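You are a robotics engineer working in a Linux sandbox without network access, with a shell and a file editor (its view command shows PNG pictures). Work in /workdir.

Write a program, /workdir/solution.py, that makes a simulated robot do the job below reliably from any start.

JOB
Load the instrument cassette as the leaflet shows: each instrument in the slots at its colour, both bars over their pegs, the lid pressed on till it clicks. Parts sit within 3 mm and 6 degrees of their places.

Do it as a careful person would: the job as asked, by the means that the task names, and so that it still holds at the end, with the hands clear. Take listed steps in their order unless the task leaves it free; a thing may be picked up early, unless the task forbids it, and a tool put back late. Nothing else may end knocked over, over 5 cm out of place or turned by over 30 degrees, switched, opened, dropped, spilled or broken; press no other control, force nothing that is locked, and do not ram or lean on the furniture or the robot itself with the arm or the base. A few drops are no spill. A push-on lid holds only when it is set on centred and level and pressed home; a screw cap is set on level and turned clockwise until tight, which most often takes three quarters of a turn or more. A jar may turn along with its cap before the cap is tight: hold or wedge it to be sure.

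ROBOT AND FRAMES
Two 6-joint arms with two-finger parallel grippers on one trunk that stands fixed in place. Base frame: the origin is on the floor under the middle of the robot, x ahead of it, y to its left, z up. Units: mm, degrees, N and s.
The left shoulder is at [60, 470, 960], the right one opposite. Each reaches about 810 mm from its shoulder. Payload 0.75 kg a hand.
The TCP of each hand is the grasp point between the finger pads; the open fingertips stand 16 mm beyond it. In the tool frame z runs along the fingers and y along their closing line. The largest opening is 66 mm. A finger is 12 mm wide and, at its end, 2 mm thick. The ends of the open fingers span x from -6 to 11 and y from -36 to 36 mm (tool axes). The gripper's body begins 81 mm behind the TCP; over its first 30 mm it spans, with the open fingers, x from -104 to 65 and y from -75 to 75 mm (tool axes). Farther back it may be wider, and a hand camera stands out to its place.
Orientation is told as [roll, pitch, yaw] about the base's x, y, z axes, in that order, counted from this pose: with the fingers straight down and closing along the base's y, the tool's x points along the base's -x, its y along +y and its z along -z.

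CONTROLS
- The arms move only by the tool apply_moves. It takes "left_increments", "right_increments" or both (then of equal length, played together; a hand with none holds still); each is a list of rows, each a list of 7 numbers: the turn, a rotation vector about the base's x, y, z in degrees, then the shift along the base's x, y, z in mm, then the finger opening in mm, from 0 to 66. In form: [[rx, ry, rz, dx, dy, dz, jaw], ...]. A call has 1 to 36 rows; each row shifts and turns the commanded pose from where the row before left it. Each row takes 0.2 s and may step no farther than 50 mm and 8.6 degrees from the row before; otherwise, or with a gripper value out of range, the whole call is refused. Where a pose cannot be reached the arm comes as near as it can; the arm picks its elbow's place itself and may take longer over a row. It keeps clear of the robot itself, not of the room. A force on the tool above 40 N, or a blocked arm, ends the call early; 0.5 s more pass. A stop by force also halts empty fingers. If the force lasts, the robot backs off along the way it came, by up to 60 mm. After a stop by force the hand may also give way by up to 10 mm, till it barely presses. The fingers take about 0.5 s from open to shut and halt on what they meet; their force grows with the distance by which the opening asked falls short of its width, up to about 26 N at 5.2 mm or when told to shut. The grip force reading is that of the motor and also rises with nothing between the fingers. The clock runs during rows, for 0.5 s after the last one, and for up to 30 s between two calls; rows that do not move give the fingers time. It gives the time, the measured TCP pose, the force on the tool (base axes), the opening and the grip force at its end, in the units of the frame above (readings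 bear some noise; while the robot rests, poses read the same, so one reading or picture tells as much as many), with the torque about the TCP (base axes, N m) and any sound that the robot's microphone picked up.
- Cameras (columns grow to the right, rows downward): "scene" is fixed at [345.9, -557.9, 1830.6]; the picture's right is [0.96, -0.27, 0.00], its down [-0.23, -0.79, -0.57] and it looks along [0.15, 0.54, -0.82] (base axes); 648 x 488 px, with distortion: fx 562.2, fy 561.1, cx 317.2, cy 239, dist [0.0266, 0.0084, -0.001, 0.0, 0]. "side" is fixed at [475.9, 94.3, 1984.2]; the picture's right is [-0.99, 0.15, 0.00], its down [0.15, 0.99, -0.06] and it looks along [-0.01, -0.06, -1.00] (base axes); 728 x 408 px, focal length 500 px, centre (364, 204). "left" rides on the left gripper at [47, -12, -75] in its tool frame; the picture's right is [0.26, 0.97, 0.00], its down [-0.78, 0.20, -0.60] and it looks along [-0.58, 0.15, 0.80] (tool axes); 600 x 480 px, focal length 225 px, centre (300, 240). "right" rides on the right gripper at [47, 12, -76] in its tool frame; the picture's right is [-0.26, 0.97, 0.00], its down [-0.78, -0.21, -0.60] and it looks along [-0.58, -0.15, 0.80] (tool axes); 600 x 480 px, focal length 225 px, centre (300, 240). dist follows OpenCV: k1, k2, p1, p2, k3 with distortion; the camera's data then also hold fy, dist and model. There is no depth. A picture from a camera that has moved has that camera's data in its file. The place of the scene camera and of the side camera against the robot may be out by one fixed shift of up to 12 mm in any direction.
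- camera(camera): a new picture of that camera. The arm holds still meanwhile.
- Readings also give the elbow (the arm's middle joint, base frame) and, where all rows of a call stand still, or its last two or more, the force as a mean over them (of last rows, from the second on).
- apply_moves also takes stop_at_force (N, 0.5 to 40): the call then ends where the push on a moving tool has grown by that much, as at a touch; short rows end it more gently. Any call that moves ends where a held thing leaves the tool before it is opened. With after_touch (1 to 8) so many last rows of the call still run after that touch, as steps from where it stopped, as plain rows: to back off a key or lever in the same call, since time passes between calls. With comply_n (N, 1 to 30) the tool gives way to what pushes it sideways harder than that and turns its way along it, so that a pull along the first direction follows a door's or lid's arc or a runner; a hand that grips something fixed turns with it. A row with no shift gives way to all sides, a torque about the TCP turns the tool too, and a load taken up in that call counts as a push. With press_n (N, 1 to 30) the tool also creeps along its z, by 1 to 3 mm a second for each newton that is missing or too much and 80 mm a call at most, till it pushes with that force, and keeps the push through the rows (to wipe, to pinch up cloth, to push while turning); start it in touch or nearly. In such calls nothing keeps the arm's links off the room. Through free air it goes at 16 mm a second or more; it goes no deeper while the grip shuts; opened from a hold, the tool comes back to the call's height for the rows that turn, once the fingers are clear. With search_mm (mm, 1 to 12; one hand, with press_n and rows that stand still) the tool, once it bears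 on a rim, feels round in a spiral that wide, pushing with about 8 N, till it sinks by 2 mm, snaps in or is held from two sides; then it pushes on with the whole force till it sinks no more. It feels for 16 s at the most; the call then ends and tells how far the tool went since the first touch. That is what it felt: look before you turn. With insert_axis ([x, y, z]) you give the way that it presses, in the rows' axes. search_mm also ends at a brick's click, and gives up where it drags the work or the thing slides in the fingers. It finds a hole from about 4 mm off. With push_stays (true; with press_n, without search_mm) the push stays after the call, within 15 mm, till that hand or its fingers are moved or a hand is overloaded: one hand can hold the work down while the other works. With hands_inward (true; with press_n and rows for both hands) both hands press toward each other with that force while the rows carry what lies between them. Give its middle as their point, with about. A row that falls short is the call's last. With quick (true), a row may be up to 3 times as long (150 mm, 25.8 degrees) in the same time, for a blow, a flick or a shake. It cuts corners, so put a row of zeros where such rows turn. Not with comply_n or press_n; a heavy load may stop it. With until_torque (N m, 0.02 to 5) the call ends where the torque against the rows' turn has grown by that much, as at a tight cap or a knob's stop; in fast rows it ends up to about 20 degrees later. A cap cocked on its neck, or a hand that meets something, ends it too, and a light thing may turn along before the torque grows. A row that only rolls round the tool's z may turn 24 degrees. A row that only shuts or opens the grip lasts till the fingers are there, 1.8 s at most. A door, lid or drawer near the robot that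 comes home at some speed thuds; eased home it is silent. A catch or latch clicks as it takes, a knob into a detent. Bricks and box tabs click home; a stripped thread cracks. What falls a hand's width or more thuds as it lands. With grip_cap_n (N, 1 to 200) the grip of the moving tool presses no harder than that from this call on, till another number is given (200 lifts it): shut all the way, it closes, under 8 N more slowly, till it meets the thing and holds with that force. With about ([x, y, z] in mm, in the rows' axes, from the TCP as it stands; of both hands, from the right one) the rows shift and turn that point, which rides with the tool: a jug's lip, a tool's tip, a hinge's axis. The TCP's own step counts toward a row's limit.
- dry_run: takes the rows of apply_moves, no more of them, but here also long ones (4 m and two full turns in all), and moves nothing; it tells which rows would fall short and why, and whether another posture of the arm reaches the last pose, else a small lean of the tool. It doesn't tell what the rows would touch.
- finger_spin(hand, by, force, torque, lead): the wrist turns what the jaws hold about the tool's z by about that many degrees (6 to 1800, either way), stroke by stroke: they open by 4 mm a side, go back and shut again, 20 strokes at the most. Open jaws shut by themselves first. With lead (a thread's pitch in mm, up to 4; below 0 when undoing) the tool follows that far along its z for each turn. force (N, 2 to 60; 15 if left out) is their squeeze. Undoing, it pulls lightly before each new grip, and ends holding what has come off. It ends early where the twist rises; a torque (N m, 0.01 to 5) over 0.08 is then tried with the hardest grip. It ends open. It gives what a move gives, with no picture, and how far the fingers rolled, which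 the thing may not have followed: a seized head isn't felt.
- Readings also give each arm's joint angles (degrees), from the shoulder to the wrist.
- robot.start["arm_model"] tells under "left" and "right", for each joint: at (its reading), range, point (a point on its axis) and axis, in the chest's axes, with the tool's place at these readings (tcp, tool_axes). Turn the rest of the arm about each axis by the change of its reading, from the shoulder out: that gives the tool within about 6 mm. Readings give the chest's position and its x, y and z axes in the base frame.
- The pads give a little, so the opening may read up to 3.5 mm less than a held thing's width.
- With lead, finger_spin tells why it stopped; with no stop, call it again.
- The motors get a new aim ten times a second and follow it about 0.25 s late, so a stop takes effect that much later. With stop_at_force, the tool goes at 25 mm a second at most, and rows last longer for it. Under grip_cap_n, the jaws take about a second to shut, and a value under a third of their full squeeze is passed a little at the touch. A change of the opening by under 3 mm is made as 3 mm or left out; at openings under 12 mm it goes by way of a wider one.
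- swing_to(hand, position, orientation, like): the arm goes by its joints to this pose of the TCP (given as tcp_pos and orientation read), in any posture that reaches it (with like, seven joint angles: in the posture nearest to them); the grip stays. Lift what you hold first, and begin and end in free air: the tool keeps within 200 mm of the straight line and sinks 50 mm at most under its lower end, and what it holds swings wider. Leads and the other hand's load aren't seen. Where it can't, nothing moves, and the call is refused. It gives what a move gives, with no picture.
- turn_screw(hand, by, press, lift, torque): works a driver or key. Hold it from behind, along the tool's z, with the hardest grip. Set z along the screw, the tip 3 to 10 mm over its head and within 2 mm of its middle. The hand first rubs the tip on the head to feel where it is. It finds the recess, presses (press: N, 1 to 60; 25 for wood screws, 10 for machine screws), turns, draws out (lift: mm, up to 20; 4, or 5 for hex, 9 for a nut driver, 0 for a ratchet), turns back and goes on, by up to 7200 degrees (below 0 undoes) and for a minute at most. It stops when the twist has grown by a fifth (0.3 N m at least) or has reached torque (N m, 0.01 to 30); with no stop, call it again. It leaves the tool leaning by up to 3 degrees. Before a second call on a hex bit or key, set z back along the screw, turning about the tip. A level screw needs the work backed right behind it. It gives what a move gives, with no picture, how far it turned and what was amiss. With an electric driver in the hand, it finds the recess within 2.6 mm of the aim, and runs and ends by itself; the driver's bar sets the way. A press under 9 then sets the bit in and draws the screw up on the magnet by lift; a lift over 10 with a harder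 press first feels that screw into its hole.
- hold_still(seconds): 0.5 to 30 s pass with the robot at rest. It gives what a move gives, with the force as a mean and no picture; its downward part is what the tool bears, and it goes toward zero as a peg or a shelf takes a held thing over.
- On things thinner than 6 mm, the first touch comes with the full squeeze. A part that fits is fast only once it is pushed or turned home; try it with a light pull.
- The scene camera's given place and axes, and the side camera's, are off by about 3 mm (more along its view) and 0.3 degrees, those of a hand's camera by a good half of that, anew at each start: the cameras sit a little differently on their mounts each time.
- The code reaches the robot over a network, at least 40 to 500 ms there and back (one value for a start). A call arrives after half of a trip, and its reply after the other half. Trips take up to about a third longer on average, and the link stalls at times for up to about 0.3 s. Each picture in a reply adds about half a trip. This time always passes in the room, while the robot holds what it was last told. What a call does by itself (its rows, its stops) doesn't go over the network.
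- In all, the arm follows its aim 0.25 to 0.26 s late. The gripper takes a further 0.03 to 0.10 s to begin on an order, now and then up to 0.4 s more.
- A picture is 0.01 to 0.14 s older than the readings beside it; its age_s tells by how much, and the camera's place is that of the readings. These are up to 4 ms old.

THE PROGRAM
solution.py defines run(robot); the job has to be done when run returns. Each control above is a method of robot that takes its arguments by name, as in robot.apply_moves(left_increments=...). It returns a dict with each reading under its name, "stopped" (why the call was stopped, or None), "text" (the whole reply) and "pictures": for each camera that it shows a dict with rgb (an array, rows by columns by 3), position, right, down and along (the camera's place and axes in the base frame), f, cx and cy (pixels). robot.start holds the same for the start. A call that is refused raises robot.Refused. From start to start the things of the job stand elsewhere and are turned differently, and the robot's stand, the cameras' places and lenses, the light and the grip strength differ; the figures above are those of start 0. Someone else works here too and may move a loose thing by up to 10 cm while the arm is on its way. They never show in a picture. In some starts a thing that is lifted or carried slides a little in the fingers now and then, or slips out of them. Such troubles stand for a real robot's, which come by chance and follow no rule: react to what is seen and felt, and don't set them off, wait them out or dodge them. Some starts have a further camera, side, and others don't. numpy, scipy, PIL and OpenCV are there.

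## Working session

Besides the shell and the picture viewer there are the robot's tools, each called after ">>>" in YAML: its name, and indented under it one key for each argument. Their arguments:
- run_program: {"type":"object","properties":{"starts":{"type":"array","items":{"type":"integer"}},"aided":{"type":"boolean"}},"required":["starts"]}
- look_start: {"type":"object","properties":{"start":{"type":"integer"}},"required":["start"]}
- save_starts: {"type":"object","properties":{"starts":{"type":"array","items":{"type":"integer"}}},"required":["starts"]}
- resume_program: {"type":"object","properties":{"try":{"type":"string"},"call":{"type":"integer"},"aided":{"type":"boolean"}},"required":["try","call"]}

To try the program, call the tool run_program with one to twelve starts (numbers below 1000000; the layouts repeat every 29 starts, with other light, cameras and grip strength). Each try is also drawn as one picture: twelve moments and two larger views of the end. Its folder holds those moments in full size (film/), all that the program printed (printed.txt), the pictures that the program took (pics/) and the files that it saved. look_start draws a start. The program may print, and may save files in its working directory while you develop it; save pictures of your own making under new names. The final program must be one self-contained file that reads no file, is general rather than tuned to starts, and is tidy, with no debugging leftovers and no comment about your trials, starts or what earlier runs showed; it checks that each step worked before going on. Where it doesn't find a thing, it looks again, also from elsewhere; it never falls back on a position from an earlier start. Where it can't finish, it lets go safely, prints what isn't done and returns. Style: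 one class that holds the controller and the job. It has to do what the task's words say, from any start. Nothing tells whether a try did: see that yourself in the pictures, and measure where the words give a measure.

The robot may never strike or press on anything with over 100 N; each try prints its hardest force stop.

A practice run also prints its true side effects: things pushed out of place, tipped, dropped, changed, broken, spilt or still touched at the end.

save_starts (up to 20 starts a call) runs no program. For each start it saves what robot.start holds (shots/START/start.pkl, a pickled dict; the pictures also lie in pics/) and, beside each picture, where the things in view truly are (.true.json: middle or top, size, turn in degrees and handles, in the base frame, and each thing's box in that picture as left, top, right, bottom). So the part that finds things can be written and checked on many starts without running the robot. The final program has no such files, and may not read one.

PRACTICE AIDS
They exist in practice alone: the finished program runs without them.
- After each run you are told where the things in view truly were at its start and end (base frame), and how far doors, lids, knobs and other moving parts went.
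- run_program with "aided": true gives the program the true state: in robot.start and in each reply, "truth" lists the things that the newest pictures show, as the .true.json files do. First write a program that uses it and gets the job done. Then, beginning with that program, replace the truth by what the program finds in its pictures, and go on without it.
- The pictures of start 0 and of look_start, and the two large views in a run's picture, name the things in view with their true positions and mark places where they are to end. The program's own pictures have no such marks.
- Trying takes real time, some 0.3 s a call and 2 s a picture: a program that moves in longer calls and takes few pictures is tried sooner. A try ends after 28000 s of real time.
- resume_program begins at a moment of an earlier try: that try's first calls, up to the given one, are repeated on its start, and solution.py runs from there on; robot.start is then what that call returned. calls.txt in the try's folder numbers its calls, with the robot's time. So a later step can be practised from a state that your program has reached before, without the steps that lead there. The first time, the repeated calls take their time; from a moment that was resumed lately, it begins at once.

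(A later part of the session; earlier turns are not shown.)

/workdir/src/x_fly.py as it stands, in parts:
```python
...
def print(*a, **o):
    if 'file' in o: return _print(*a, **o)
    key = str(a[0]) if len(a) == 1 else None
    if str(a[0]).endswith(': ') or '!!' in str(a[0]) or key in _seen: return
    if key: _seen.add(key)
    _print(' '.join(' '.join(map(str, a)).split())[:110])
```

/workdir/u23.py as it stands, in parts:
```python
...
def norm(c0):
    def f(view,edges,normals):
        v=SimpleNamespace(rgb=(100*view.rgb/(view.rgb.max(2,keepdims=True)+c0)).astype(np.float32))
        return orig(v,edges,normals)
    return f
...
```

```bash
cd /workdir && ls runs/053_start591 && cat off.py | head -40
```

```text
calls.txt
film
film.png
pics
printed.txt
solution.py
from core import *
import pickle,glob,sys
np.set_printoptions(linewidth=200,precision=2,suppress=True)
def load(run):
    L=pickle.load(open(glob.glob(f'/workdir/runs/{run}')[0]+'/log.pkl','rb')); k=CassetteLoader(SimpleNamespace(start=L['start'])); k.L=L
    for n,a in L['arms'].items(): vars(k.arms[n]).update(a)
    return k
def view(k,i,final=False):
    d=k.L['V'][i]; a=k.arms.get(d['name']); m=a and a.mount
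    if a: a.q,a.width=d['q'],d['width']
    if np.ndim(d['pic']['rgb'])<3: d['pic']['rgb']=cv2.imdecode(d['pic']['rgb'],1)
    v=k.new_view(d['name'],d['pic']); v.index=i; v.tag=d['tag']; v.truth=d['truth']
    if not final: v.pose=d['pose']
    return v
def img(v,gain=True):
    im=v.rgb[:,:,::-1]; im=im*(235/np.percentile(im,99) if gain else 1); return np.ascontiguousarray(im.clip(0,255).astype(np.uint8))
def pts(im,uv,col=(0,0,255),r=1,k=1,o=(0,0)):
    for p in np.reshape(uv,(-1,2)):
        if np.abs(p).max()<5000: cv2.circle(im,tuple(np.round(((p-o+.5)*k-.5)*16).astype(int)),int(r*16),col,-1,cv2.LINE_AA,4)
def sheet(ims,n,name='a',labels=None):
    h=max(i.shape[0] for i in ims); w=max(i.shape[1] for i in ims); ims=[cv2.copyMakeBorder(i,0,h-i.shape[0],0,w-i.shape[1],0) for i in ims]
    for i,l in zip(ims,labels or []): cv2.putText(i,str(l),(3,14),0,.5,(0,255,255),1)
    while len(ims)%n: ims.append(ims[0]*0)
    cv2.imwrite(f'/workdir/v/{name}.png',np.vstack([np.hstack(ims[i:i+n]) for i in range(0,len(ims),n)]))
def show(k,i,crop=None,z=1):
    v=view(k,i); im=img(v); d=k.L['V'][i]; P={p.name:p for p in k.parts}
    o=np.array(crop[:2]) if crop else np.zeros(2)
    if crop: im=im[crop[1]:crop[3],crop[0]:crop[2]]
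    im=cv2.resize(im,None,fx=z,fy=z,interpolation=cv2.INTER_CUBIC)
    for n,T in d.get('fits',[]):
        if T is not None: cv2.polylines(im,[cv2.convexHull((((project(v,carry(T,P[n].hull))-o+.5)*z-.5)*16).astype(np.int32))],True,(0,0,255),1,cv2.LINE_AA,4)
    pts(im,project(v,carry(d['cassette'],[(x,y,27.5) for x in(34,-34) for y in(79,-79)])),(0,255,0),1.5,z,o)
    return im
```

View /workdir/runs/053_start591/film.png

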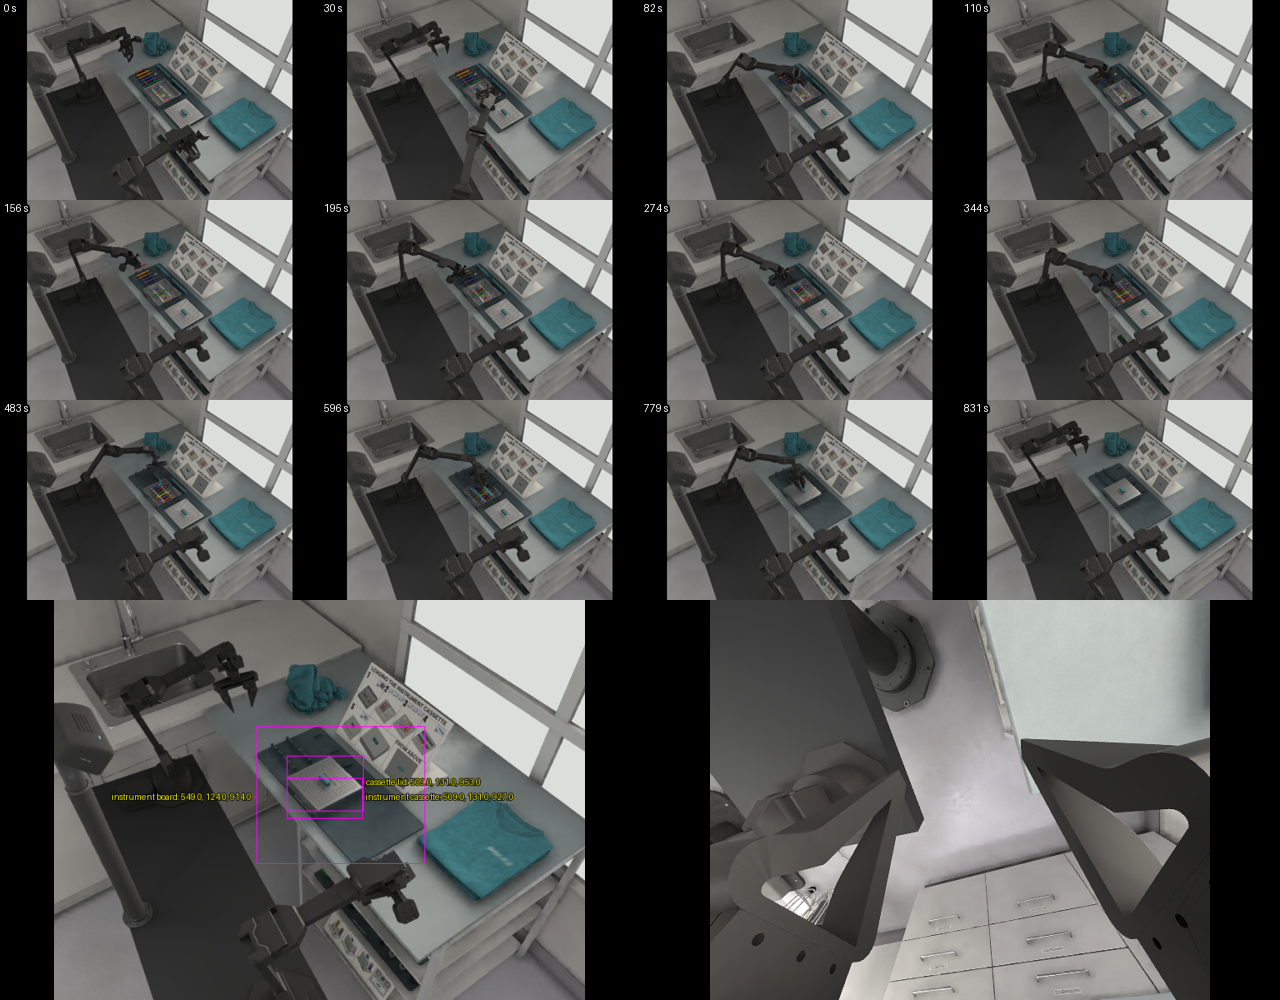

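```bash
cd /workdir && cat > meas.py <<'E'
import numpy as np, sys
# start: heading; start xy of blue red green yellow purple orange, cassette; end xy of the same six, bars, lid
def meas(rows):
    out=[]
    for n,h,e in rows:
        e=np.array(e,float).reshape(-1,2); a=np.radians(h+90); R=np.array([[np.cos(a),-np.sin(a)],[np.sin(a),np.cos(a)]])
        loc=(e[:-1]-e[-1])@R
        want=np.array([(14.8,62.5),(0,37.5),(0,12.5),(0,-12.5),(0,-37.5),(0,-62.5),(-34,0),(34,0)])
        d=loc-want; out.append(d)
        print(n,' '.join('%4.1f/%4.1f'%tuple(x) for x in d),' max %.1f'%np.linalg.norm(d,axis=1).max())
    print('mean',' '.join('%4.1f/%4.1f'%tuple(x) for x in np.mean(out,0)))
E
python3 - <<'E'
from meas import *
meas([(580,-86,[495,110,480,84,483,60,483,35,485,10,488,-15,449,45,517,50,483,47]),
(581,-82,[462,165,452,138,455,113,458,88,461,64,466,39,423,95,490,105,457,100]),
(582,-93,[440,104,423,81,421,56,421,31,419,6,419,-20,388,44,455,42,422,43]),
(583,-96,[498,123,481,100,478,76,476,50,472,26,471,1,443,67,510,60,477,63]),
(584,-78,[471,181,463,154,468,129,473,105,478,80,484,56,437,110,503,124,470,116]),
(585,-77.5,[460,179,449,151,456,127,460,102,466,78,473,54,425,108,491,122,458,115]),
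(586,-80,[451,168,441,140,445,116,450,91,455,67,459,42,413,98,481,110,447,104]),
(587,-86,[478,92,464,65,466,41,468,16,471,-9,473,-35,434,25,501,31,468,28]),
(588,-75,[497,179,488,150,495,127,499,102,508,79,513,54,465,105,531,123,498,114]),
(589,-97,[453,90,433,68,431,43,430,18,426,-7,424,-32,397,34,464,26,431,30]),
(590,-93,[489,102,474,78,473,53,470,28,467,3,468,-22,438,43,505,38,471,40]),
(591,-83,[517,195,504,169,507,144,509,119,512,94,516,69,474,127,542,135,509,131])])
E
```

```text
580  1.6/-0.5 -0.4/-0.4  0.9/ 0.5 -0.8/ 0.5 -0.6/ 0.5  0.7/ 0.3 -0.1/ 0.4  0.1/ 0.6  max 1.6
581 -0.8/ 1.2  0.3/ 0.8 -0.2/ 0.7 -0.7/ 0.5 -1.0/ 1.3  0.4/ 0.8 -0.4/-0.2 -0.6/ 0.4  max 1.7
582 -0.0/-0.6 -1.0/ 0.5 -1.7/ 0.4 -0.4/ 0.5 -1.1/ 0.4  0.3/-0.6 -0.0/-0.8 -1.0/ 0.7  max 1.7
583 -0.2/-0.6  0.1/-0.3 -0.4/ 0.5  0.4/-0.5 -1.1/ 0.2  0.5/ 0.2 -0.2/ 0.4 -0.9/ 0.5  max 1.1
584 -0.3/ 0.9  1.1/ 1.1  0.7/ 0.6  0.6/ 1.1  0.3/ 0.6  1.2/ 0.9  0.5/ 1.0 -0.1/ 1.0  max 1.5
585  1.0/-0.4 -1.0/-0.4  0.6/-0.4 -0.9/-0.6 -0.2/-0.4  1.4/-0.3  0.3/ 0.3 -0.3/-0.3  max 1.5
586  0.3/-0.2  0.3/-1.0  0.1/-0.3  0.7/-0.8  1.5/-0.3  1.1/-0.6 -0.5/-0.0  0.5/ 0.0  max 1.5
587 -0.4/ 0.6 -1.4/-0.3 -1.1/ 0.6 -0.8/ 0.5  0.4/ 0.4  0.6/-0.7 -0.1/-0.6 -0.9/ 0.7  max 1.4
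588  1.1/ 0.5 -0.3/-0.1  0.5/ 0.8 -2.1/ 0.7  0.6/ 1.1 -1.0/ 0.7 -0.2/-0.2  0.2/ 0.2  max 2.2
589 -0.3/-0.3 -2.6/ 0.5 -1.6/ 0.4  0.5/ 0.5 -0.5/ 0.2  0.6/ 0.1 -0.2/-0.2 -0.8/ 0.1  max 2.7
590 -0.1/ 0.4  1.0/ 0.6  1.3/ 0.6 -0.4/ 0.5 -2.1/ 0.3  0.2/ 0.4  0.9/ 1.3  0.1/-0.2  max 2.1
591  0.9/ 0.0 -0.3/ 0.8 -0.4/ 0.6 -1.5/ 0.6 -1.5/ 0.4 -0.6/ 0.1 -1.2/ 0.3 -0.8/-0.1  max 1.6
mean  0.2/ 0.1 -0.4/ 0.2 -0.1/ 0.4 -0.4/ 0.3 -0.4/ 0.4  0.5/ 0.1 -0.1/ 0.1 -0.4/ 0.3
```

>>> run_program:
  starts: [592,593,594,595,596,597,598,599,600,601,602,603]

```text
start 592: the program ran to its end; ended at 658 s after 349 calls; force stops 0; side effects: none; picture: runs/054_start592/film.png
truly, at the start (base frame, mm): blue mirror middle [466.0, 233.0, 925.0], turned -93.0 degrees; red explorer middle [457.0, 327.0, 925.0], turned -93.0 degrees; green scaler middle [448.0, 172.0, 925.0], turned -93.0 degrees; yellow excavator middle [455.0, 296.0, 925.0], turned -93.0 degrees; purple plugger middle [449.0, 203.0, 925.0], turned -93.0 degrees; orange burnisher middle [453.0, 265.0, 925.0], turned -93.0 degrees; retaining bar middle [596.0, 230.0, 921.0], turned -93.0 degrees; retaining bar middle [585.0, 30.0, 921.0], turned -93.0 degrees; cassette lid middle [447.0, -176.0, 922.0], turned -93.0 degrees; instrument cassette middle [440.0, 46.0, 927.0], turned -93.0 degrees; instrument board middle [479.0, 31.0, 914.0], turned -93.0 degrees
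truly, at the end (base frame, mm): blue mirror middle [460.0, 107.0, 926.0], turned -93.0 degrees; red explorer middle [442.0, 83.0, 926.0], turned -93.0 degrees; green scaler middle [441.0, 58.0, 926.0], turned -93.0 degrees; yellow excavator middle [439.0, 33.0, 926.0], turned -94.0 degrees; purple plugger middle [438.0, 8.0, 926.0], turned -93.0 degrees; orange burnisher middle [436.0, -18.0, 926.0], turned -93.0 degrees; retaining bar middle [406.0, 47.0, 936.0], turned -93.0 degrees; retaining bar middle [474.0, 43.0, 936.0], turned -94.0 degrees; cassette lid middle [440.0, 45.0, 953.0], turned -94.0 degrees; folded scrub top middle [703.0, -461.0, 929.0], turned -92.0 degrees; rumpled scrub top middle [725.0, 499.0, 944.0], its own corners (two of the hem, then the upper outer ends) [[727.0, 405.0, 903.0], [706.0, 511.0, 902.0], [849.0, 412.0, 912.0], [661.0, 434.0, 901.0]], the middle of its top edge [763.0, 608.0, 905.0], 12% lying open; folded scrub top middle [708.0, -457.0, 909.0], turned -95.0 degrees; instrument cassette middle [440.0, 45.0, 927.0], turned -93.0 degrees
The cassette is loaded and closed.

start 593: the program ran to its end; ended at 573 s after 305 calls; force stops 0; side effects: none; picture: runs/054_start593/film.png
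truly, at the start (base frame, mm): blue mirror middle [535.0, 220.0, 925.0], turned -101.0 degrees; red explorer middle [538.0, 314.0, 925.0], turned -101.0 degrees; green scaler middle [508.0, 162.0, 925.0], turned -101.0 degrees; yellow excavator middle [532.0, 284.0, 925.0], turned -101.0 degrees; purple plugger middle [514.0, 193.0, 925.0], turned -101.0 degrees; orange burnisher middle [526.0, 254.0, 925.0], turned -101.0 degrees; retaining bar middle [663.0, 200.0, 921.0], turned -101.0 degrees; retaining bar middle [625.0, 3.0, 921.0], turned -101.0 degrees; cassette lid middle [461.0, -183.0, 922.0], turned -101.0 degrees; instrument cassette middle [484.0, 38.0, 927.0], turned -101.0 degrees; instrument board middle [521.0, 18.0, 914.0], turned -101.0 degrees
truly, at the end (base frame, mm): blue mirror middle [509.0, 98.0, 926.0], turned -101.0 degrees; red explorer middle [490.0, 75.0, 926.0], turned -101.0 degrees; green scaler middle [485.0, 51.0, 926.0], turned -101.0 degrees; yellow excavator middle [482.0, 27.0, 926.0], turned -101.0 degrees; purple plugger middle [477.0, 1.0, 926.0], turned -101.0 degrees; orange burnisher middle [471.0, -23.0, 926.0], turned -101.0 degrees; retaining bar middle [451.0, 46.0, 936.0], turned -101.0 degrees; retaining bar middle [517.0, 32.0, 936.0], turned -101.0 degrees; cassette lid middle [484.0, 39.0, 953.0], turned -101.0 degrees; folded scrub top middle [676.0, -499.0, 929.0], turned -100.0 degrees; folded scrub top middle [682.0, -496.0, 909.0], turned -102.0 degrees
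The cassette is loaded and closed.

start 594: the program ran to its end; ended at 719 s after 371 calls; force stops 0; side effects: none; picture: runs/054_start594/film.png
truly, at the start (base frame, mm): blue mirror middle [452.0, 301.0, 925.0], turned -80.0 degrees; red explorer middle [422.0, 391.0, 925.0], turned -80.0 degrees; green scaler middle [448.0, 238.0, 925.0], turned -80.0 degrees; yellow excavator middle [427.0, 360.0, 925.0], turned -80.0 degrees; purple plugger middle [443.0, 268.0, 925.0], turned -80.0 degrees; orange burnisher middle [432.0, 330.0, 925.0], turned -80.0 degrees; retaining bar middle [580.0, 327.0, 921.0], turned -80.0 degrees; retaining bar middle [613.0, 130.0, 921.0], turned -80.0 degrees; cassette lid middle [471.0, -137.0, 920.0], turned 2.0 degrees; instrument cassette middle [469.0, 113.0, 927.0], turned -80.0 degrees; rumpled scrub top middle [645.0, 619.0, 944.0], its own corners (two of the hem, then the upper outer ends) [[668.0, 528.0, 903.0], [624.0, 626.0, 902.0], [785.0, 561.0, 912.0], [597.0, 541.0, 901.0]], the middle of its top edge [658.0, 733.0, 905.0], 12% lying open; instrument board middle [510.0, 108.0, 914.0], turned -80.0 degrees
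truly, at the end (base frame, mm): blue mirror middle [473.0, 177.0, 926.0], turned -80.0 degrees; red explorer middle [463.0, 150.0, 926.0], turned -80.0 degrees; green scaler middle [466.0, 125.0, 926.0], turned -80.0 degrees; yellow excavator middle [469.0, 101.0, 926.0], turned -80.0 degrees; purple plugger middle [474.0, 76.0, 926.0], turned -80.0 degrees; orange burnisher middle [480.0, 51.0, 926.0], turned -80.0 degrees; retaining bar middle [436.0, 107.0, 936.0], turned -81.0 degrees; retaining bar middle [502.0, 118.0, 936.0], turned -81.0 degrees; cassette lid middle [469.0, 113.0, 953.0], turned 100.0 degrees; instrument cassette middle [469.0, 113.0, 927.0], turned -80.0 degrees; rumpled scrub top middle [645.0, 619.0, 944.0], its own corners (two of the hem, then the upper outer ends) [[668.0, 528.0, 903.0], [624.0, 626.0, 902.0], [785.0, 561.0, 912.0], [597.0, 541.0, 901.0]], the middle of its top edge [658.0, 733.0, 905.0], 12% lying open; instrument board middle [510.0, 108.0, 914.0], turned -80.0 degrees
The cassette is loaded and closed.

start 595: the program ran to its end; ended at 710 s after 352 calls; force stops 0; side effects: none; picture: runs/054_start595/film.png
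truly, at the start (base frame, mm): blue mirror middle [411.0, 300.0, 925.0], turned -86.0 degrees; red explorer middle [390.0, 392.0, 925.0], turned -86.0 degrees; green scaler middle [400.0, 237.0, 925.0], turned -86.0 degrees; yellow excavator middle [392.0, 361.0, 925.0], turned -86.0 degrees; purple plugger middle [398.0, 268.0, 925.0], turned -86.0 degrees; orange burnisher middle [394.0, 330.0, 925.0], turned -86.0 degrees; retaining bar middle [541.0, 313.0, 921.0], turned -86.0 degrees; retaining bar middle [554.0, 113.0, 921.0], turned -86.0 degrees; cassette lid middle [443.0, -108.0, 922.0], turned -86.0 degrees; instrument cassette middle [408.0, 111.0, 927.0], turned -86.0 degrees; instrument board middle [449.0, 101.0, 914.0], turned -86.0 degrees
truly, at the end (base frame, mm): blue mirror middle [421.0, 173.0, 926.0], turned -86.0 degrees; red explorer middle [407.0, 148.0, 926.0], turned -86.0 degrees; green scaler middle [408.0, 122.0, 926.0], turned -86.0 degrees; yellow excavator middle [408.0, 97.0, 926.0], turned -86.0 degrees; purple plugger middle [411.0, 72.0, 926.0], turned -86.0 degrees; orange burnisher middle [413.0, 47.0, 926.0], turned -86.0 degrees; retaining bar middle [375.0, 107.0, 936.0], turned -86.0 degrees; retaining bar middle [443.0, 112.0, 936.0], turned -86.0 degrees; cassette lid middle [409.0, 110.0, 953.0], turned -86.0 degrees; rumpled scrub top middle [635.0, 596.0, 944.0], its own corners (two of the hem, then the upper outer ends) [[649.0, 503.0, 903.0], [615.0, 606.0, 902.0], [769.0, 524.0, 912.0], [580.0, 523.0, 901.0]], the middle of its top edge [660.0, 709.0, 905.0], 12% lying open; instrument cassette middle [409.0, 110.0, 927.0], turned -86.0 degrees; instrument board middle [449.0, 101.0, 914.0], turned -86.0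 degrees; folded scrub top middle [731.0, -360.0, 929.0], turned -85.0 degrees; folded scrub top middle [736.0, -355.0, 909.0], turned -88.0 degrees
yellow instrument: the left arm was stopped: stopped in row 8 (left hand): the held thing left the tool; the commanded pose is now the measured one
The cassette is loaded and closed.

start 596: the program ran to its end; ended at 593 s after 315 calls; force stops 0; side effects: none; picture: runs/054_start596/film.png
truly, at the start (base frame, mm): blue mirror middle [499.0, 185.0, 925.0], turned -97.0 degrees; red explorer middle [495.0, 279.0, 925.0], turned -97.0 degrees; green scaler middle [477.0, 125.0, 925.0], turned -97.0 degrees; yellow excavator middle [491.0, 248.0, 925.0], turned -97.0 degrees; purple plugger middle [481.0, 156.0, 925.0], turned -97.0 degrees; orange burnisher middle [488.0, 218.0, 925.0], turned -97.0 degrees; retaining bar middle [629.0, 175.0, 921.0], turned -97.0 degrees; retaining bar middle [606.0, -24.0, 921.0], turned -97.0 degrees; cassette lid middle [458.0, -222.0, 922.0], turned -97.0 degrees; instrument cassette middle [463.0, -1.0, 927.0], turned -97.0 degrees; instrument board middle [501.0, -17.0, 914.0], turned -97.0 degrees
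truly, at the end (base frame, mm): blue mirror middle [485.0, 62.0, 926.0], turned -97.0 degrees; red explorer middle [467.0, 38.0, 926.0], turned -97.0 degrees; green scaler middle [466.0, 13.0, 926.0], turned -97.0 degrees; yellow excavator middle [462.0, -11.0, 926.0], turned -97.0 degrees; purple plugger middle [458.0, -36.0, 926.0], turned -97.0 degrees; orange burnisher middle [457.0, -61.0, 926.0], turned -96.0 degrees; retaining bar middle [430.0, 5.0, 936.0], turned -97.0 degrees; retaining bar middle [497.0, -3.0, 936.0], turned -97.0 degrees; cassette lid middle [464.0, 1.0, 953.0], turned -97.0 degrees; folded scrub top middle [697.0, -521.0, 929.0], turned -95.0 degrees; folded scrub top middle [703.0, -517.0, 909.0], turned -98.0 degrees
The cassette is loaded and closed.

start 597: the program ran to its end; ended at 801 s after 424 calls; force stops 0; side effects: none; picture: runs/054_start597/film.png
truly, at the start (base frame, mm): blue mirror middle [524.0, 248.0, 925.0], turned -96.0 degrees; red explorer middle [519.0, 342.0, 925.0], turned -96.0 degrees; green scaler middle [503.0, 188.0, 925.0], turned -96.0 degrees; yellow excavator middle [516.0, 311.0, 925.0], turned -96.0 degrees; purple plugger middle [506.0, 218.0, 925.0], turned -96.0 degrees; orange burnisher middle [513.0, 280.0, 925.0], turned -96.0 degrees; retaining bar middle [654.0, 238.0, 921.0], turned -96.0 degrees; retaining bar middle [633.0, 39.0, 921.0], turned -96.0 degrees; cassette lid middle [487.0, -160.0, 922.0], turned -96.0 degrees
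truly, at the end (base frame, mm): blue mirror middle [511.0, 124.0, 926.0], turned -96.0 degrees; red explorer middle [493.0, 100.0, 926.0], turned -96.0 degrees; green scaler middle [491.0, 75.0, 926.0], turned -96.0 degrees; yellow excavator middle [489.0, 51.0, 926.0], turned -96.0 degrees; purple plugger middle [486.0, 26.0, 926.0], turned -96.0 degrees; orange burnisher middle [483.0, 1.0, 926.0], turned -96.0 degrees; retaining bar middle [455.0, 66.0, 936.0], turned -96.0 degrees; retaining bar middle [523.0, 60.0, 936.0], turned -96.0 degrees; cassette lid middle [489.0, 63.0, 953.0], turned -95.0 degrees; folded scrub top middle [728.0, -457.0, 929.0], turned -95.0 degrees; folded scrub top middle [734.0, -453.0, 909.0], turned -97.0 degrees; instrument cassette middle [489.0, 63.0, 927.0], turned -96.0 degrees
lid: the right arm was stopped: stopped in row 7 (right hand): the held thing left the tool; the commanded pose is now the measured one
The cassette is loaded and closed.

start 598: the program ran to its end; ended at 761 s after 379 calls; force stops 0; side effects: none; picture: runs/054_start598/film.png
truly, at the start (base frame, mm): blue mirror middle [446.0, 294.0, 925.0], turned -80.0 degrees; red explorer middle [415.0, 383.0, 925.0], turned -80.0 degrees; green scaler middle [442.0, 231.0, 925.0], turned -80.0 degrees; yellow excavator middle [421.0, 353.0, 925.0], turned -80.0 degrees; purple plugger middle [436.0, 261.0, 925.0], turned -80.0 degrees; orange burnisher middle [426.0, 322.0, 925.0], turned -80.0 degrees; retaining bar middle [573.0, 321.0, 921.0], turned -80.0 degrees; retaining bar middle [607.0, 124.0, 921.0], turned -80.0 degrees; cassette lid middle [479.0, -153.0, 920.0], turned 98.0 degrees; instrument cassette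 middle [463.0, 106.0, 927.0], turned -80.0 degrees; instrument board middle [505.0, 101.0, 914.0], turned -80.0 degrees
truly, at the end (base frame, mm): blue mirror middle [467.0, 170.0, 926.0], turned -80.0 degrees; red explorer middle [456.0, 143.0, 926.0], turned -80.0 degrees; green scaler middle [460.0, 118.0, 926.0], turned -80.0 degrees; yellow excavator middle [463.0, 93.0, 926.0], turned -80.0 degrees; purple plugger middle [470.0, 69.0, 926.0], turned -80.0 degrees; orange burnisher middle [472.0, 44.0, 926.0], turned -80.0 degrees; retaining bar middle [429.0, 100.0, 936.0], turned -80.0 degrees; retaining bar middle [496.0, 111.0, 936.0], turned -80.0 degrees; cassette lid middle [463.0, 105.0, 953.0], turned 100.0 degrees; rumpled scrub top middle [637.0, 613.0, 944.0], its own corners (two of the hem, then the upper outer ends) [[661.0, 521.0, 903.0], [617.0, 620.0, 902.0], [778.0, 555.0, 912.0], [590.0, 534.0, 901.0]], the middle of its top edge [650.0, 727.0, 905.0], 12% lying open; instrument cassette middle [463.0, 105.0, 927.0], turned -80.0 degrees; instrument board middle [504.0, 101.0, 914.0], turned -80.0 degrees
second bar: the left arm was stopped: stopped in row 7 (left hand): the held thing left the tool; the commanded pose is now the measured one
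The cassette is loaded and closed.

start 599: the program ran to its end; ended at 592 s after 318 calls; force stops 0; side effects: none; picture: runs/054_start599/film.png
truly, at the start (base frame, mm): blue mirror middle [440.0, 215.0, 925.0], turned -94.0 degrees; red explorer middle [432.0, 309.0, 925.0], turned -94.0 degrees; green scaler middle [420.0, 155.0, 925.0], turned -94.0 degrees; yellow excavator middle [430.0, 278.0, 925.0], turned -94.0 degrees; purple plugger middle [423.0, 186.0, 925.0], turned -94.0 degrees; orange burnisher middle [427.0, 247.0, 925.0], turned -94.0 degrees; retaining bar middle [570.0, 210.0, 921.0], turned -94.0 degrees; retaining bar middle [555.0, 10.0, 921.0], turned -94.0 degrees; cassette lid middle [414.0, -194.0, 922.0], turned -94.0 degrees; instrument cassette middle [411.0, 28.0, 927.0], turned -94.0 degrees; instrument board middle [450.0, 13.0, 914.0], turned -94.0 degrees
truly, at the end (base frame, mm): blue mirror middle [429.0, 90.0, 926.0], turned -94.0 degrees; red explorer middle [413.0, 66.0, 926.0], turned -94.0 degrees; green scaler middle [412.0, 41.0, 926.0], turned -94.0 degrees; yellow excavator middle [411.0, 16.0, 926.0], turned -94.0 degrees; purple plugger middle [408.0, -9.0, 926.0], turned -94.0 degrees; orange burnisher middle [406.0, -34.0, 926.0], turned -94.0 degrees; retaining bar middle [377.0, 31.0, 936.0], turned -94.0 degrees; retaining bar middle [445.0, 26.0, 936.0], turned -94.0 degrees; cassette lid middle [411.0, 28.0, 953.0], turned -95.0 degrees; folded scrub top middle [665.0, -482.0, 929.0], turned -93.0 degrees; folded scrub top middle [671.0, -478.0, 909.0], turned -96.0 degrees; rumpled scrub top middle [703.0, 477.0, 944.0], its own corners (two of the hem, then the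 upper outer ends) [[704.0, 383.0, 903.0], [684.0, 490.0, 902.0], [825.0, 388.0, 912.0], [638.0, 413.0, 901.0]], the middle of its top edge [743.0, 585.0, 905.0], 12% lying open
The cassette is loaded and closed.

start 600: the program ran to its end; ended at 756 s after 350 calls; force stops 0; side effects: none; picture: runs/054_start600/film.png
truly, at the start (base frame, mm): blue mirror middle [481.0, 196.0, 925.0], turned -95.0 degrees; red explorer middle [474.0, 290.0, 925.0], turned -95.0 degrees; green scaler middle [461.0, 135.0, 925.0], turned -95.0 degrees; yellow excavator middle [472.0, 259.0, 925.0], turned -95.0 degrees; purple plugger middle [464.0, 166.0, 925.0], turned -95.0 degrees; orange burnisher middle [469.0, 228.0, 925.0], turned -95.0 degrees; retaining bar middle [611.0, 189.0, 921.0], turned -95.0 degrees; retaining bar middle [594.0, -10.0, 921.0], turned -95.0 degrees; cassette lid middle [452.0, -213.0, 922.0], turned -95.0 degrees; instrument cassette middle [451.0, 9.0, 927.0], turned -95.0 degrees; instrument board middle [489.0, -6.0, 914.0], turned -95.0 degrees
truly, at the end (base frame, mm): blue mirror middle [471.0, 71.0, 926.0], turned -95.0 degrees; red explorer middle [455.0, 48.0, 926.0], turned -95.0 degrees; green scaler middle [452.0, 23.0, 926.0], turned -95.0 degrees; yellow excavator middle [450.0, -2.0, 926.0], turned -95.0 degrees; purple plugger middle [448.0, -27.0, 926.0], turned -95.0 degrees; orange burnisher middle [447.0, -52.0, 926.0], turned -95.0 degrees; retaining bar middle [418.0, 13.0, 936.0], turned -95.0 degrees; retaining bar middle [486.0, 8.0, 936.0], turned -95.0 degrees; cassette lid middle [452.0, 10.0, 953.0], turned -95.0 degrees; folded scrub top middle [700.0, -504.0, 929.0], turned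 -94.0 degrees; folded scrub top middle [706.0, -500.0, 909.0], turned -96.0 degrees; rumpled scrub top middle [747.0, 455.0, 944.0], its own corners (two of the hem, then the upper outer ends) [[747.0, 361.0, 903.0], [729.0, 468.0, 902.0], [869.0, 364.0, 912.0], [681.0, 392.0, 901.0]], the middle of its top edge [788.0, 563.0, 905.0], 12% lying open
The cassette is loaded and closed.

start 601: the program ran to its end; ended at 605 s after 318 calls; force stops 0; side effects: none; picture: runs/054_start601/film.png
truly, at the start (base frame, mm): blue mirror middle [460.0, 245.0, 925.0], turned -92.0 degrees; red explorer middle [448.0, 339.0, 925.0], turned -92.0 degrees; green scaler middle [443.0, 184.0, 925.0], turned -92.0 degrees; yellow excavator middle [447.0, 308.0, 925.0], turned -92.0 degrees; purple plugger middle [444.0, 215.0, 925.0], turned -92.0 degrees; orange burnisher middle [446.0, 277.0, 925.0], turned -92.0 degrees; retaining bar middle [590.0, 245.0, 921.0], turned -92.0 degrees; retaining bar middle [584.0, 45.0, 921.0], turned -92.0 degrees; cassette lid middle [452.0, -164.0, 922.0], turned -92.0 degrees; instrument cassette middle [439.0, 57.0, 927.0], turned -92.0 degrees; instrument board middle [478.0, 44.0, 914.0], turned -92.0 degrees
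truly, at the end (base frame, mm): blue mirror middle [456.0, 119.0, 926.0], turned -92.0 degrees; red explorer middle [439.0, 94.0, 926.0], turned -92.0 degrees; green scaler middle [439.0, 70.0, 926.0], turned -92.0 degrees; yellow excavator middle [438.0, 45.0, 926.0], turned -92.0 degrees; purple plugger middle [437.0, 20.0, 926.0], turned -92.0 degrees; orange burnisher middle [436.0, -5.0, 926.0], turned -92.0 degrees; retaining bar middle [404.0, 59.0, 936.0], turned -92.0 degrees; retaining bar middle [473.0, 56.0, 936.0], turned -92.0 degrees; cassette lid middle [439.0, 57.0, 953.0], turned -92.0 degrees; rumpled scrub top middle [711.0, 518.0, 944.0], its own corners (two of the hem, then the upper outer ends) [[716.0, 424.0, 903.0], [693.0, 530.0, 902.0], [838.0, 434.0, 912.0], [649.0, 451.0, 901.0]], the middle of its top edge [747.0, 628.0, 905.0], 12% lying open; folded scrub top middle [714.0, -442.0, 929.0], turned -91.0 degrees; folded scrub top middle [720.0, -438.0, 909.0], turned -93.0 degrees; instrument cassette middle [439.0, 57.0, 927.0], turned -92.0 degrees
The cassette is loaded and closed.

start 602: the program ran to its end; ended at 586 s after 320 calls; force stops 0; side effects: none; picture: runs/054_start602/film.png
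truly, at the start (base frame, mm): blue mirror middle [468.0, 234.0, 925.0], turned -97.0 degrees; red explorer middle [464.0, 328.0, 925.0], turned -97.0 degrees; green scaler middle [446.0, 174.0, 925.0], turned -97.0 degrees; yellow excavator middle [460.0, 297.0, 925.0], turned -97.0 degrees; purple plugger middle [449.0, 205.0, 925.0], turned -97.0 degrees; orange burnisher middle [457.0, 266.0, 925.0], turned -97.0 degrees; retaining bar middle [598.0, 223.0, 921.0], turned -97.0 degrees; retaining bar middle [574.0, 24.0, 921.0], turned -97.0 degrees; cassette lid middle [365.0, -162.0, 922.0], turned -92.0 degrees; instrument cassette middle [431.0, 48.0, 927.0], turned -97.0 degrees; instrument board middle [469.0, 32.0, 914.0], turned -97.0 degrees; rumpled scrub top middle [741.0, 485.0, 944.0], its own corners (two of the hem, then the upper outer ends) [[739.0, 391.0, 903.0], [724.0, 498.0, 902.0], [860.0, 390.0, 912.0], [674.0, 423.0, 901.0]], the middle of its top edge [786.0, 591.0, 905.0], 12% lying open
truly, at the end (base frame, mm): blue mirror middle [453.0, 108.0, 926.0], turned -97.0 degrees; red explorer middle [435.0, 86.0, 926.0], turned -97.0 degrees; green scaler middle [433.0, 61.0, 926.0], turned -97.0 degrees; yellow excavator middle [429.0, 36.0, 926.0], turned -97.0 degrees; purple plugger middle [426.0, 11.0, 926.0], turned -97.0 degrees; orange burnisher middle [424.0, -14.0, 926.0], turned -97.0 degrees; retaining bar middle [397.0, 52.0, 936.0], turned -97.0 degrees; retaining bar middle [464.0, 44.0, 936.0], turned -97.0 degrees; cassette lid middle [431.0, 48.0, 953.0], turned -97.0 degrees; folded scrub top middle [664.0, -473.0, 929.0], turned -95.0 degrees; folded scrub top middle [670.0, -469.0, 909.0], turned -98.0 degrees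; rumpled scrub top middle [741.0, 485.0, 944.0], its own corners (two of the hem, then the upper outer ends) [[739.0, 391.0, 903.0], [724.0, 498.0, 902.0], [860.0, 390.0, 912.0], [674.0, 423.0, 901.0]], the middle of its top edge [786.0, 591.0, 905.0], 12% lying open; instrument cassette middle [431.0, 48.0, 927.0], turned -97.0 degrees
The cassette is loaded and closed.

start 603: the program ran to its end; ended at 898 s after 411 calls; force stops 0; side effects: none; picture: runs/054_start603/film.png
truly, at the start (base frame, mm): blue mirror middle [560.0, 302.0, 925.0], turned -89.0 degrees; red explorer middle [544.0, 395.0, 925.0], turned -89.0 degrees; green scaler middle [546.0, 240.0, 925.0], turned -89.0 degrees; yellow excavator middle [545.0, 364.0, 925.0], turned -89.0 degrees; purple plugger middle [546.0, 271.0, 925.0], turned -89.0 degrees; orange burnisher middle [545.0, 333.0, 925.0], turned -89.0 degrees; retaining bar middle [690.0, 308.0, 921.0], turned -89.0 degrees; retaining bar middle [692.0, 108.0, 921.0], turned -89.0 degrees; cassette lid middle [525.0, -142.0, 920.0], turned 177.0 degrees; instrument cassette middle [547.0, 114.0, 927.0], turned -89.0 degrees; instrument board middle [587.0, 102.0, 914.0], turned -89.0 degrees
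truly, at the end (base frame, mm): blue mirror middle [561.0, 176.0, 926.0], turned -89.0 degrees; red explorer middle [546.0, 152.0, 926.0], turned -89.0 degrees; green scaler middle [548.0, 126.0, 926.0], turned -90.0 degrees; yellow excavator middle [547.0, 101.0, 926.0], turned -90.0 degrees; purple plugger middle [548.0, 76.0, 926.0], turned -90.0 degrees; orange burnisher middle [546.0, 52.0, 926.0], turned -89.0 degrees; retaining bar middle [513.0, 114.0, 936.0], turned -90.0 degrees; retaining bar middle [581.0, 114.0, 936.0], turned -89.0 degrees; cassette lid middle [547.0, 114.0, 953.0], turned -89.0 degrees; instrument cassette middle [547.0, 114.0, 927.0], turned -89.0 degrees
The cassette is loaded and closed.
```

```bash
cd /workdir && python3 - <<'E'
from meas import *
meas([(592,-93.4,[460,107,442,83,441,58,439,33,438,8,436,-18,406,47,474,43,440,45]),
(593,-101,[509,98,490,75,485,51,482,27,477,1,471,-23,451,46,517,32,484,39]),
(594,-80.3,[473,177,463,150,466,125,469,101,474,76,480,51,436,107,502,118,469,113]),
(595,-86,[421,173,407,148,408,122,408,97,411,72,413,47,375,107,443,112,409,110]),
(596,-97,[485,62,467,38,466,13,462,-11,458,-36,457,-61,430,5,497,-3,464,1]),
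(597,-95.7,[511,124,493,100,491,75,489,51,486,26,483,1,455,66,523,60,489,63]),
(598,-80,[467,170,456,143,460,118,463,93,470,69,472,44,429,100,496,111,463,105]),
(599,-94.3,[429,90,413,66,412,41,411,16,408,-9,406,-34,377,31,445,26,411,28]),
(600,-95,[471,71,455,48,452,23,450,-2,448,-27,447,-52,418,13,486,8,452,10]),
(601,-92,[456,119,439,94,439,70,438,45,437,20,436,-5,404,59,473,56,439,57]),
(602,-97,[453,108,435,86,433,61,429,36,426,11,424,-14,397,52,464,44,431,48]),
(603,-89.4,[561,176,546,152,548,126,547,101,548,76,546,52,513,114,581,114,547,114])])
E
```

```text
592  1.5/ 0.6 -0.3/ 0.6  0.2/ 0.5 -0.3/ 0.5  0.2/ 0.4 -0.3/-0.6 -0.1/-0.0  0.1/ 0.0  max 1.6
593 -1.5/ 0.2 -1.0/-1.0 -1.3/-0.5  0.3/ 0.3  0.4/-1.1 -0.9/-0.8  0.3/ 0.6 -0.3/-0.6  max 1.5
594 -0.1/-0.1  0.3/-0.0 -0.9/-0.2 -2.0/ 0.7 -1.3/ 0.2  0.4/-0.5  0.5/-0.4 -0.6/-0.6  max 2.1
595  1.6/-0.5  0.7/ 0.5 -0.2/-0.5 -1.9/-0.4 -0.7/-0.5 -0.4/-0.6 -0.1/-0.6  0.1/-0.4  max 1.9
596 -1.4/ 0.6 -1.5/-0.4  0.5/-0.3 -0.5/ 0.3 -1.4/ 0.0  0.6/ 0.1 -0.2/-0.2 -0.8/ 0.1  max 1.6
597  1.0/ 0.4  0.3/-0.3  0.8/-0.4  1.2/ 0.6  0.7/ 0.4  0.2/ 0.2 -0.1/-0.4  0.1/ 0.4  max 1.3
598  0.4/ 0.8 -0.3/ 1.1 -0.7/ 0.8 -2.1/ 0.7  0.6/ 0.8 -1.7/ 0.9 -0.4/ 1.0 -0.5/ 0.2  max 2.2
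599 -1.5/ 0.7 -0.9/ 0.5  0.0/ 0.5  0.9/ 0.5 -0.2/ 0.4 -0.3/ 0.3 -0.1/ 0.4  0.1/ 0.6  max 1.6
600 -1.2/-0.1 -0.3/ 0.6 -1.1/ 0.5 -0.9/ 0.4 -0.8/ 0.3  0.4/ 0.3 -0.1/ 0.0  0.0/ 1.0  max 1.2
601  0.0/ 0.1 -1.3/-0.5 -0.5/ 0.5 -0.6/ 0.5 -0.7/ 0.5 -0.8/ 0.4 -1.0/ 0.8  0.0/ 0.2  max 1.4
602 -0.3/-0.3 -0.7/ 0.7  0.4/ 0.6 -0.5/ 0.3 -0.5/ 0.2  0.6/ 0.1 -0.2/-0.2 -0.8/ 0.1  max 1.0
603 -0.2/-0.7 -0.6/ 0.5  1.1/-0.5 -0.1/-0.5  0.6/-0.5 -1.6/ 0.5  0.0/ 0.4 -0.0/-0.4  max 1.7
mean -0.1/ 0.1 -0.5/ 0.2 -0.1/ 0.1 -0.5/ 0.3 -0.3/ 0.1 -0.3/ 0.0 -0.1/ 0.1 -0.2/ 0.0
```

>>> run_program:
  starts: [604,605,606,607,608]

```text
start 604: the program ran to its end; ended at 764 s after 415 calls; force stops 0; side effects: none; picture: runs/055_start604/film.png
truly, at the start (base frame, mm): blue mirror middle [525.0, 211.0, 925.0], turned -95.0 degrees; red explorer middle [518.0, 305.0, 925.0], turned -95.0 degrees; green scaler middle [506.0, 151.0, 925.0], turned -95.0 degrees; yellow excavator middle [516.0, 274.0, 925.0], turned -95.0 degrees; purple plugger middle [508.0, 182.0, 925.0], turned -95.0 degrees; orange burnisher middle [513.0, 243.0, 925.0], turned -95.0 degrees; retaining bar middle [656.0, 205.0, 921.0], turned -95.0 degrees; retaining bar middle [639.0, 6.0, 921.0], turned -95.0 degrees; cassette lid middle [497.0, -197.0, 922.0], turned -95.0 degrees; instrument cassette middle [495.0, 24.0, 927.0], turned -95.0 degrees; instrument board middle [534.0, 9.0, 914.0], turned -95.0 degrees
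truly, at the end (base frame, mm): blue mirror middle [517.0, 86.0, 926.0], turned -95.0 degrees; red explorer middle [498.0, 63.0, 926.0], turned -95.0 degrees; green scaler middle [496.0, 38.0, 926.0], turned -94.0 degrees; yellow excavator middle [495.0, 12.0, 926.0], turned -95.0 degrees; purple plugger middle [492.0, -12.0, 926.0], turned -95.0 degrees; orange burnisher middle [490.0, -37.0, 926.0], turned -95.0 degrees; retaining bar middle [461.0, 28.0, 936.0], turned -95.0 degrees; retaining bar middle [530.0, 22.0, 936.0], turned -95.0 degrees; cassette lid middle [496.0, 25.0, 953.0], turned -95.0 degrees
lid: the right arm was stopped: stopped in row 9 (right hand): the held thing left the tool; the commanded pose is now the measured one
The cassette is loaded and closed.

start 605: the program ran to its end; ended at 725 s after 346 calls; force stops 0; side effects: none; picture: runs/055_start605/film.png
truly, at the start (base frame, mm): blue mirror middle [477.0, 230.0, 925.0], turned -94.0 degrees; red explorer middle [469.0, 323.0, 925.0], turned -94.0 degrees; green scaler middle [459.0, 169.0, 925.0], turned -94.0 degrees; yellow excavator middle [467.0, 292.0, 925.0], turned -94.0 degrees; purple plugger middle [461.0, 200.0, 925.0], turned -94.0 degrees; orange burnisher middle [465.0, 261.0, 925.0], turned -94.0 degrees; retaining bar middle [608.0, 225.0, 921.0], turned -94.0 degrees; retaining bar middle [595.0, 26.0, 921.0], turned -94.0 degrees; cassette lid middle [423.0, -196.0, 922.0], turned -94.0 degrees; instrument cassette middle [451.0, 42.0, 927.0], turned -94.0 degrees; instrument board middle [490.0, 28.0, 914.0], turned -94.0 degrees
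truly, at the end (base frame, mm): blue mirror middle [469.0, 103.0, 926.0], turned -94.0 degrees; red explorer middle [453.0, 80.0, 926.0], turned -94.0 degrees; green scaler middle [452.0, 55.0, 926.0], turned -94.0 degrees; yellow excavator middle [449.0, 30.0, 926.0], turned -94.0 degrees; purple plugger middle [447.0, 5.0, 926.0], turned -94.0 degrees; orange burnisher middle [447.0, -20.0, 926.0], turned -94.0 degrees; retaining bar middle [416.0, 45.0, 936.0], turned -94.0 degrees; retaining bar middle [484.0, 40.0, 936.0], turned -94.0 degrees; cassette lid middle [450.0, 42.0, 953.0], turned -93.0 degrees; folded scrub top middle [710.0, -466.0, 929.0], turned -92.0 degrees; folded scrub top middle [716.0, -462.0, 909.0], turned -95.0 degrees; instrument cassette middle [450.0, 42.0, 927.0], turned -94.0 degrees; rumpled scrub top middle [738.0, 494.0, 944.0], its own corners (two of the hem, then the upper outer ends) [[740.0, 400.0, 903.0], [719.0, 506.0, 902.0], [861.0, 406.0, 912.0], [674.0, 429.0, 901.0]], the middle of its top edge [777.0, 603.0, 905.0], 12% lying open
The cassette is loaded and closed.

start 606: the program ran to its end; ended at 650 s after 361 calls; force stops 0; side effects: none; picture: runs/055_start606/film.png
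truly, at the start (base frame, mm): blue mirror middle [513.0, 216.0, 925.0], turned -100.0 degrees; red explorer middle [514.0, 310.0, 925.0], turned -100.0 degrees; green scaler middle [488.0, 158.0, 925.0], turned -100.0 degrees; yellow excavator middle [509.0, 280.0, 925.0], turned -100.0 degrees; purple plugger middle [493.0, 188.0, 925.0], turned -100.0 degrees; orange burnisher middle [504.0, 249.0, 925.0], turned -100.0 degrees; retaining bar middle [642.0, 198.0, 921.0], turned -100.0 degrees; retaining bar middle [608.0, 1.0, 921.0], turned -100.0 degrees; cassette lid middle [448.0, -188.0, 922.0], turned -100.0 degrees; instrument cassette middle [466.0, 33.0, 927.0], turned -100.0 degrees; instrument board middle [503.0, 14.0, 914.0], turned -100.0 degrees
truly, at the end (base frame, mm): blue mirror middle [492.0, 94.0, 926.0], turned -100.0 degrees; red explorer middle [473.0, 71.0, 926.0], turned -100.0 degrees; green scaler middle [468.0, 47.0, 926.0], turned -100.0 degrees; yellow excavator middle [463.0, 23.0, 926.0], turned -100.0 degrees; purple plugger middle [460.0, -2.0, 926.0], turned -100.0 degrees; orange burnisher middle [455.0, -27.0, 926.0], turned -100.0 degrees; retaining bar middle [434.0, 41.0, 936.0], turned -100.0 degrees; retaining bar middle [500.0, 29.0, 936.0], turned -100.0 degrees; cassette lid middle [467.0, 34.0, 953.0], turned -100.0 degrees; folded scrub top middle [669.0, -500.0, 929.0], turned -99.0 degrees; folded scrub top middle [675.0, -497.0, 909.0], turned -101.0 degrees
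The cassette is loaded and closed.

start 607: the program ran to its end; ended at 632 s after 338 calls; force stops 0; side effects: none; picture: runs/055_start607/film.png
truly, at the start (base frame, mm): blue mirror middle [419.0, 242.0, 925.0], turned -82.0 degrees; red explorer middle [391.0, 332.0, 925.0], turned -82.0 degrees; green scaler middle [413.0, 179.0, 925.0], turned -82.0 degrees; yellow excavator middle [395.0, 301.0, 925.0], turned -82.0 degrees; purple plugger middle [408.0, 209.0, 925.0], turned -82.0 degrees; orange burnisher middle [400.0, 271.0, 925.0], turned -82.0 degrees; retaining bar middle [547.0, 265.0, 921.0], turned -82.0 degrees; retaining bar middle [576.0, 67.0, 921.0], turned -82.0 degrees; cassette lid middle [482.0, -162.0, 922.0], turned -82.0 degrees; instrument cassette middle [431.0, 53.0, 927.0], turned -82.0 degrees; instrument board middle [472.0, 47.0, 914.0], turned -82.0 degrees
truly, at the end (base frame, mm): blue mirror middle [437.0, 118.0, 926.0], turned -82.0 degrees; red explorer middle [424.0, 90.0, 926.0], turned -82.0 degrees; green scaler middle [428.0, 66.0, 926.0], turned -82.0 degrees; yellow excavator middle [432.0, 41.0, 926.0], turned -82.0 degrees; purple plugger middle [435.0, 17.0, 926.0], turned -82.0 degrees; orange burnisher middle [439.0, -8.0, 926.0], turned -82.0 degrees; retaining bar middle [396.0, 49.0, 936.0], turned -82.0 degrees; retaining bar middle [464.0, 59.0, 936.0], turned -82.0 degrees; cassette lid middle [430.0, 53.0, 953.0], turned -82.0 degrees; rumpled scrub top middle [618.0, 555.0, 944.0], its own corners (two of the hem, then the upper outer ends) [[640.0, 463.0, 903.0], [598.0, 563.0, 902.0], [758.0, 494.0, 912.0], [569.0, 478.0, 901.0]], the middle of its top edge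 [635.0, 669.0, 905.0], 12% lying open; instrument cassette middle [430.0, 53.0, 927.0], turned -82.0 degrees
The cassette is loaded and closed.

start 608: the program ran to its end; ended at 677 s after 354 calls; force stops 0; side effects: none; picture: runs/055_start608/film.png
truly, at the start (base frame, mm): blue mirror middle [480.0, 306.0, 925.0], turned -77.0 degrees; red explorer middle [445.0, 393.0, 925.0], turned -77.0 degrees; green scaler middle [479.0, 242.0, 925.0], turned -77.0 degrees; yellow excavator middle [452.0, 363.0, 925.0], turned -77.0 degrees; purple plugger middle [472.0, 272.0, 925.0], turned -77.0 degrees; orange burnisher middle [459.0, 333.0, 925.0], turned -77.0 degrees; retaining bar middle [606.0, 338.0, 921.0], turned -77.0 degrees; retaining bar middle [650.0, 143.0, 921.0], turned -77.0 degrees; cassette lid middle [575.0, -93.0, 922.0], turned -77.0 degrees; instrument cassette middle [507.0, 118.0, 927.0], turned -77.0 degrees; instrument board middle [549.0, 115.0, 914.0], turned -77.0 degrees
truly, at the end (base frame, mm): blue mirror middle [506.0, 183.0, 926.0], turned -77.0 degrees; red explorer middle [499.0, 155.0, 926.0], turned -77.0 degrees; green scaler middle [504.0, 130.0, 926.0], turned -77.0 degrees; yellow excavator middle [510.0, 106.0, 926.0], turned -78.0 degrees; purple plugger middle [515.0, 81.0, 926.0], turned -77.0 degrees; orange burnisher middle [520.0, 58.0, 926.0], turned -77.0 degrees; retaining bar middle [473.0, 111.0, 936.0], turned -77.0 degrees; retaining bar middle [540.0, 126.0, 936.0], turned -77.0 degrees; cassette lid middle [507.0, 118.0, 953.0], turned -77.0 degrees; instrument cassette middle [507.0, 118.0, 927.0], turned -77.0 degrees; rumpled scrub top middle [655.0, 633.0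, 944.0], its own corners (two of the hem, then the upper outer ends) [[684.0, 543.0, 903.0], [634.0, 639.0, 902.0], [799.0, 583.0, 912.0], [612.0, 553.0, 901.0]], the middle of its top edge [662.0, 748.0, 905.0], 12% lying open; instrument board middle [549.0, 115.0, 914.0], turned -77.0 degrees
The cassette is loaded and closed.
```

```bash
cd /workdir && python3 - <<'E'
from meas import *
meas([(604,-95,[517,86,498,63,496,38,495,12,492,-12,490,-37,461,28,530,22,496,25]),
(605,-93.7,[469,103,453,80,452,55,449,30,447,5,447,-20,416,45,484,40,450,42]),
(606,-100,[492,94,473,71,468,47,463,23,460,-2,455,-27,434,41,500,29,467,34]),
(607,-82,[437,118,424,90,428,66,432,41,435,17,439,-8,396,49,464,59,430,53]),
(608,-77,[506,183,499,155,504,130,510,106,515,81,520,58,473,111,540,126,507,118])])
E
for r in 053_start580 054_start592 055_start608; do cmp solution.py runs/$r/solution.py && echo same $r; done
grep -H "left the tool\|Not in\|reach\|hold of\|isn't" runs/05[345]_start*/printed.txt | cut -c1-110
grep -c "^class " solution.py
```

```text
604  0.8/ 0.1 -1.3/ 0.5 -1.1/ 0.5  0.1/-0.5 -0.8/ 0.3 -0.6/ 0.2 -1.1/-0.1  0.1/-0.0  max 1.4
605  0.2/-0.4  0.5/ 0.6  1.2/ 0.6 -0.2/ 0.5 -0.6/ 0.4  1.0/ 0.4 -0.1/ 0.8  0.1/ 0.2  max 1.3
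606 -0.6/ 0.9 -0.5/-0.0 -1.3/ 0.5 -2.0/ 1.0 -0.6/ 0.8 -1.2/ 0.3  0.3/ 1.2 -0.6/ 0.8  max 2.3
607  1.2/ 0.9 -0.8/-0.0 -0.2/ 0.7  0.3/ 0.3 -0.1/ 1.2  0.4/ 0.8 -0.2/ 0.8  0.5/ 1.2  max 1.5
608 -1.2/ 1.1  0.5/ 0.4 -0.2/-0.1  0.2/ 0.1 -0.5/-0.4 -0.8/ 1.1 -0.7/ 0.8 -0.0/ 0.4  max 1.6
mean  0.1/ 0.5 -0.3/ 0.3 -0.3/ 0.4 -0.3/ 0.3 -0.5/ 0.5 -0.2/ 0.6 -0.4/ 0.7  0.0/ 0.5
same 053_start580
same 054_start592
same 055_start608
runs/053_start591/printed.txt:first bar: the left arm was stopped: stopped in row 1 (left hand): the held thin
runs/053_start591/printed.txt:first bar: the left arm was stopped: stopped in row 8 (left hand): the held thin
runs/054_start595/printed.txt:yellow instrument: the left arm was stopped: stopped in row 8 (left hand): the h
runs/054_start597/printed.txt:lid: the right arm was stopped: stopped in row 7 (right hand): the held thing le
runs/054_start598/printed.txt:second bar: the left arm was stopped: stopped in row 7 (left hand): the held thi
runs/055_start604/printed.txt:lid: the right arm was stopped: stopped in row 9 (right hand): the held thing le
1
```

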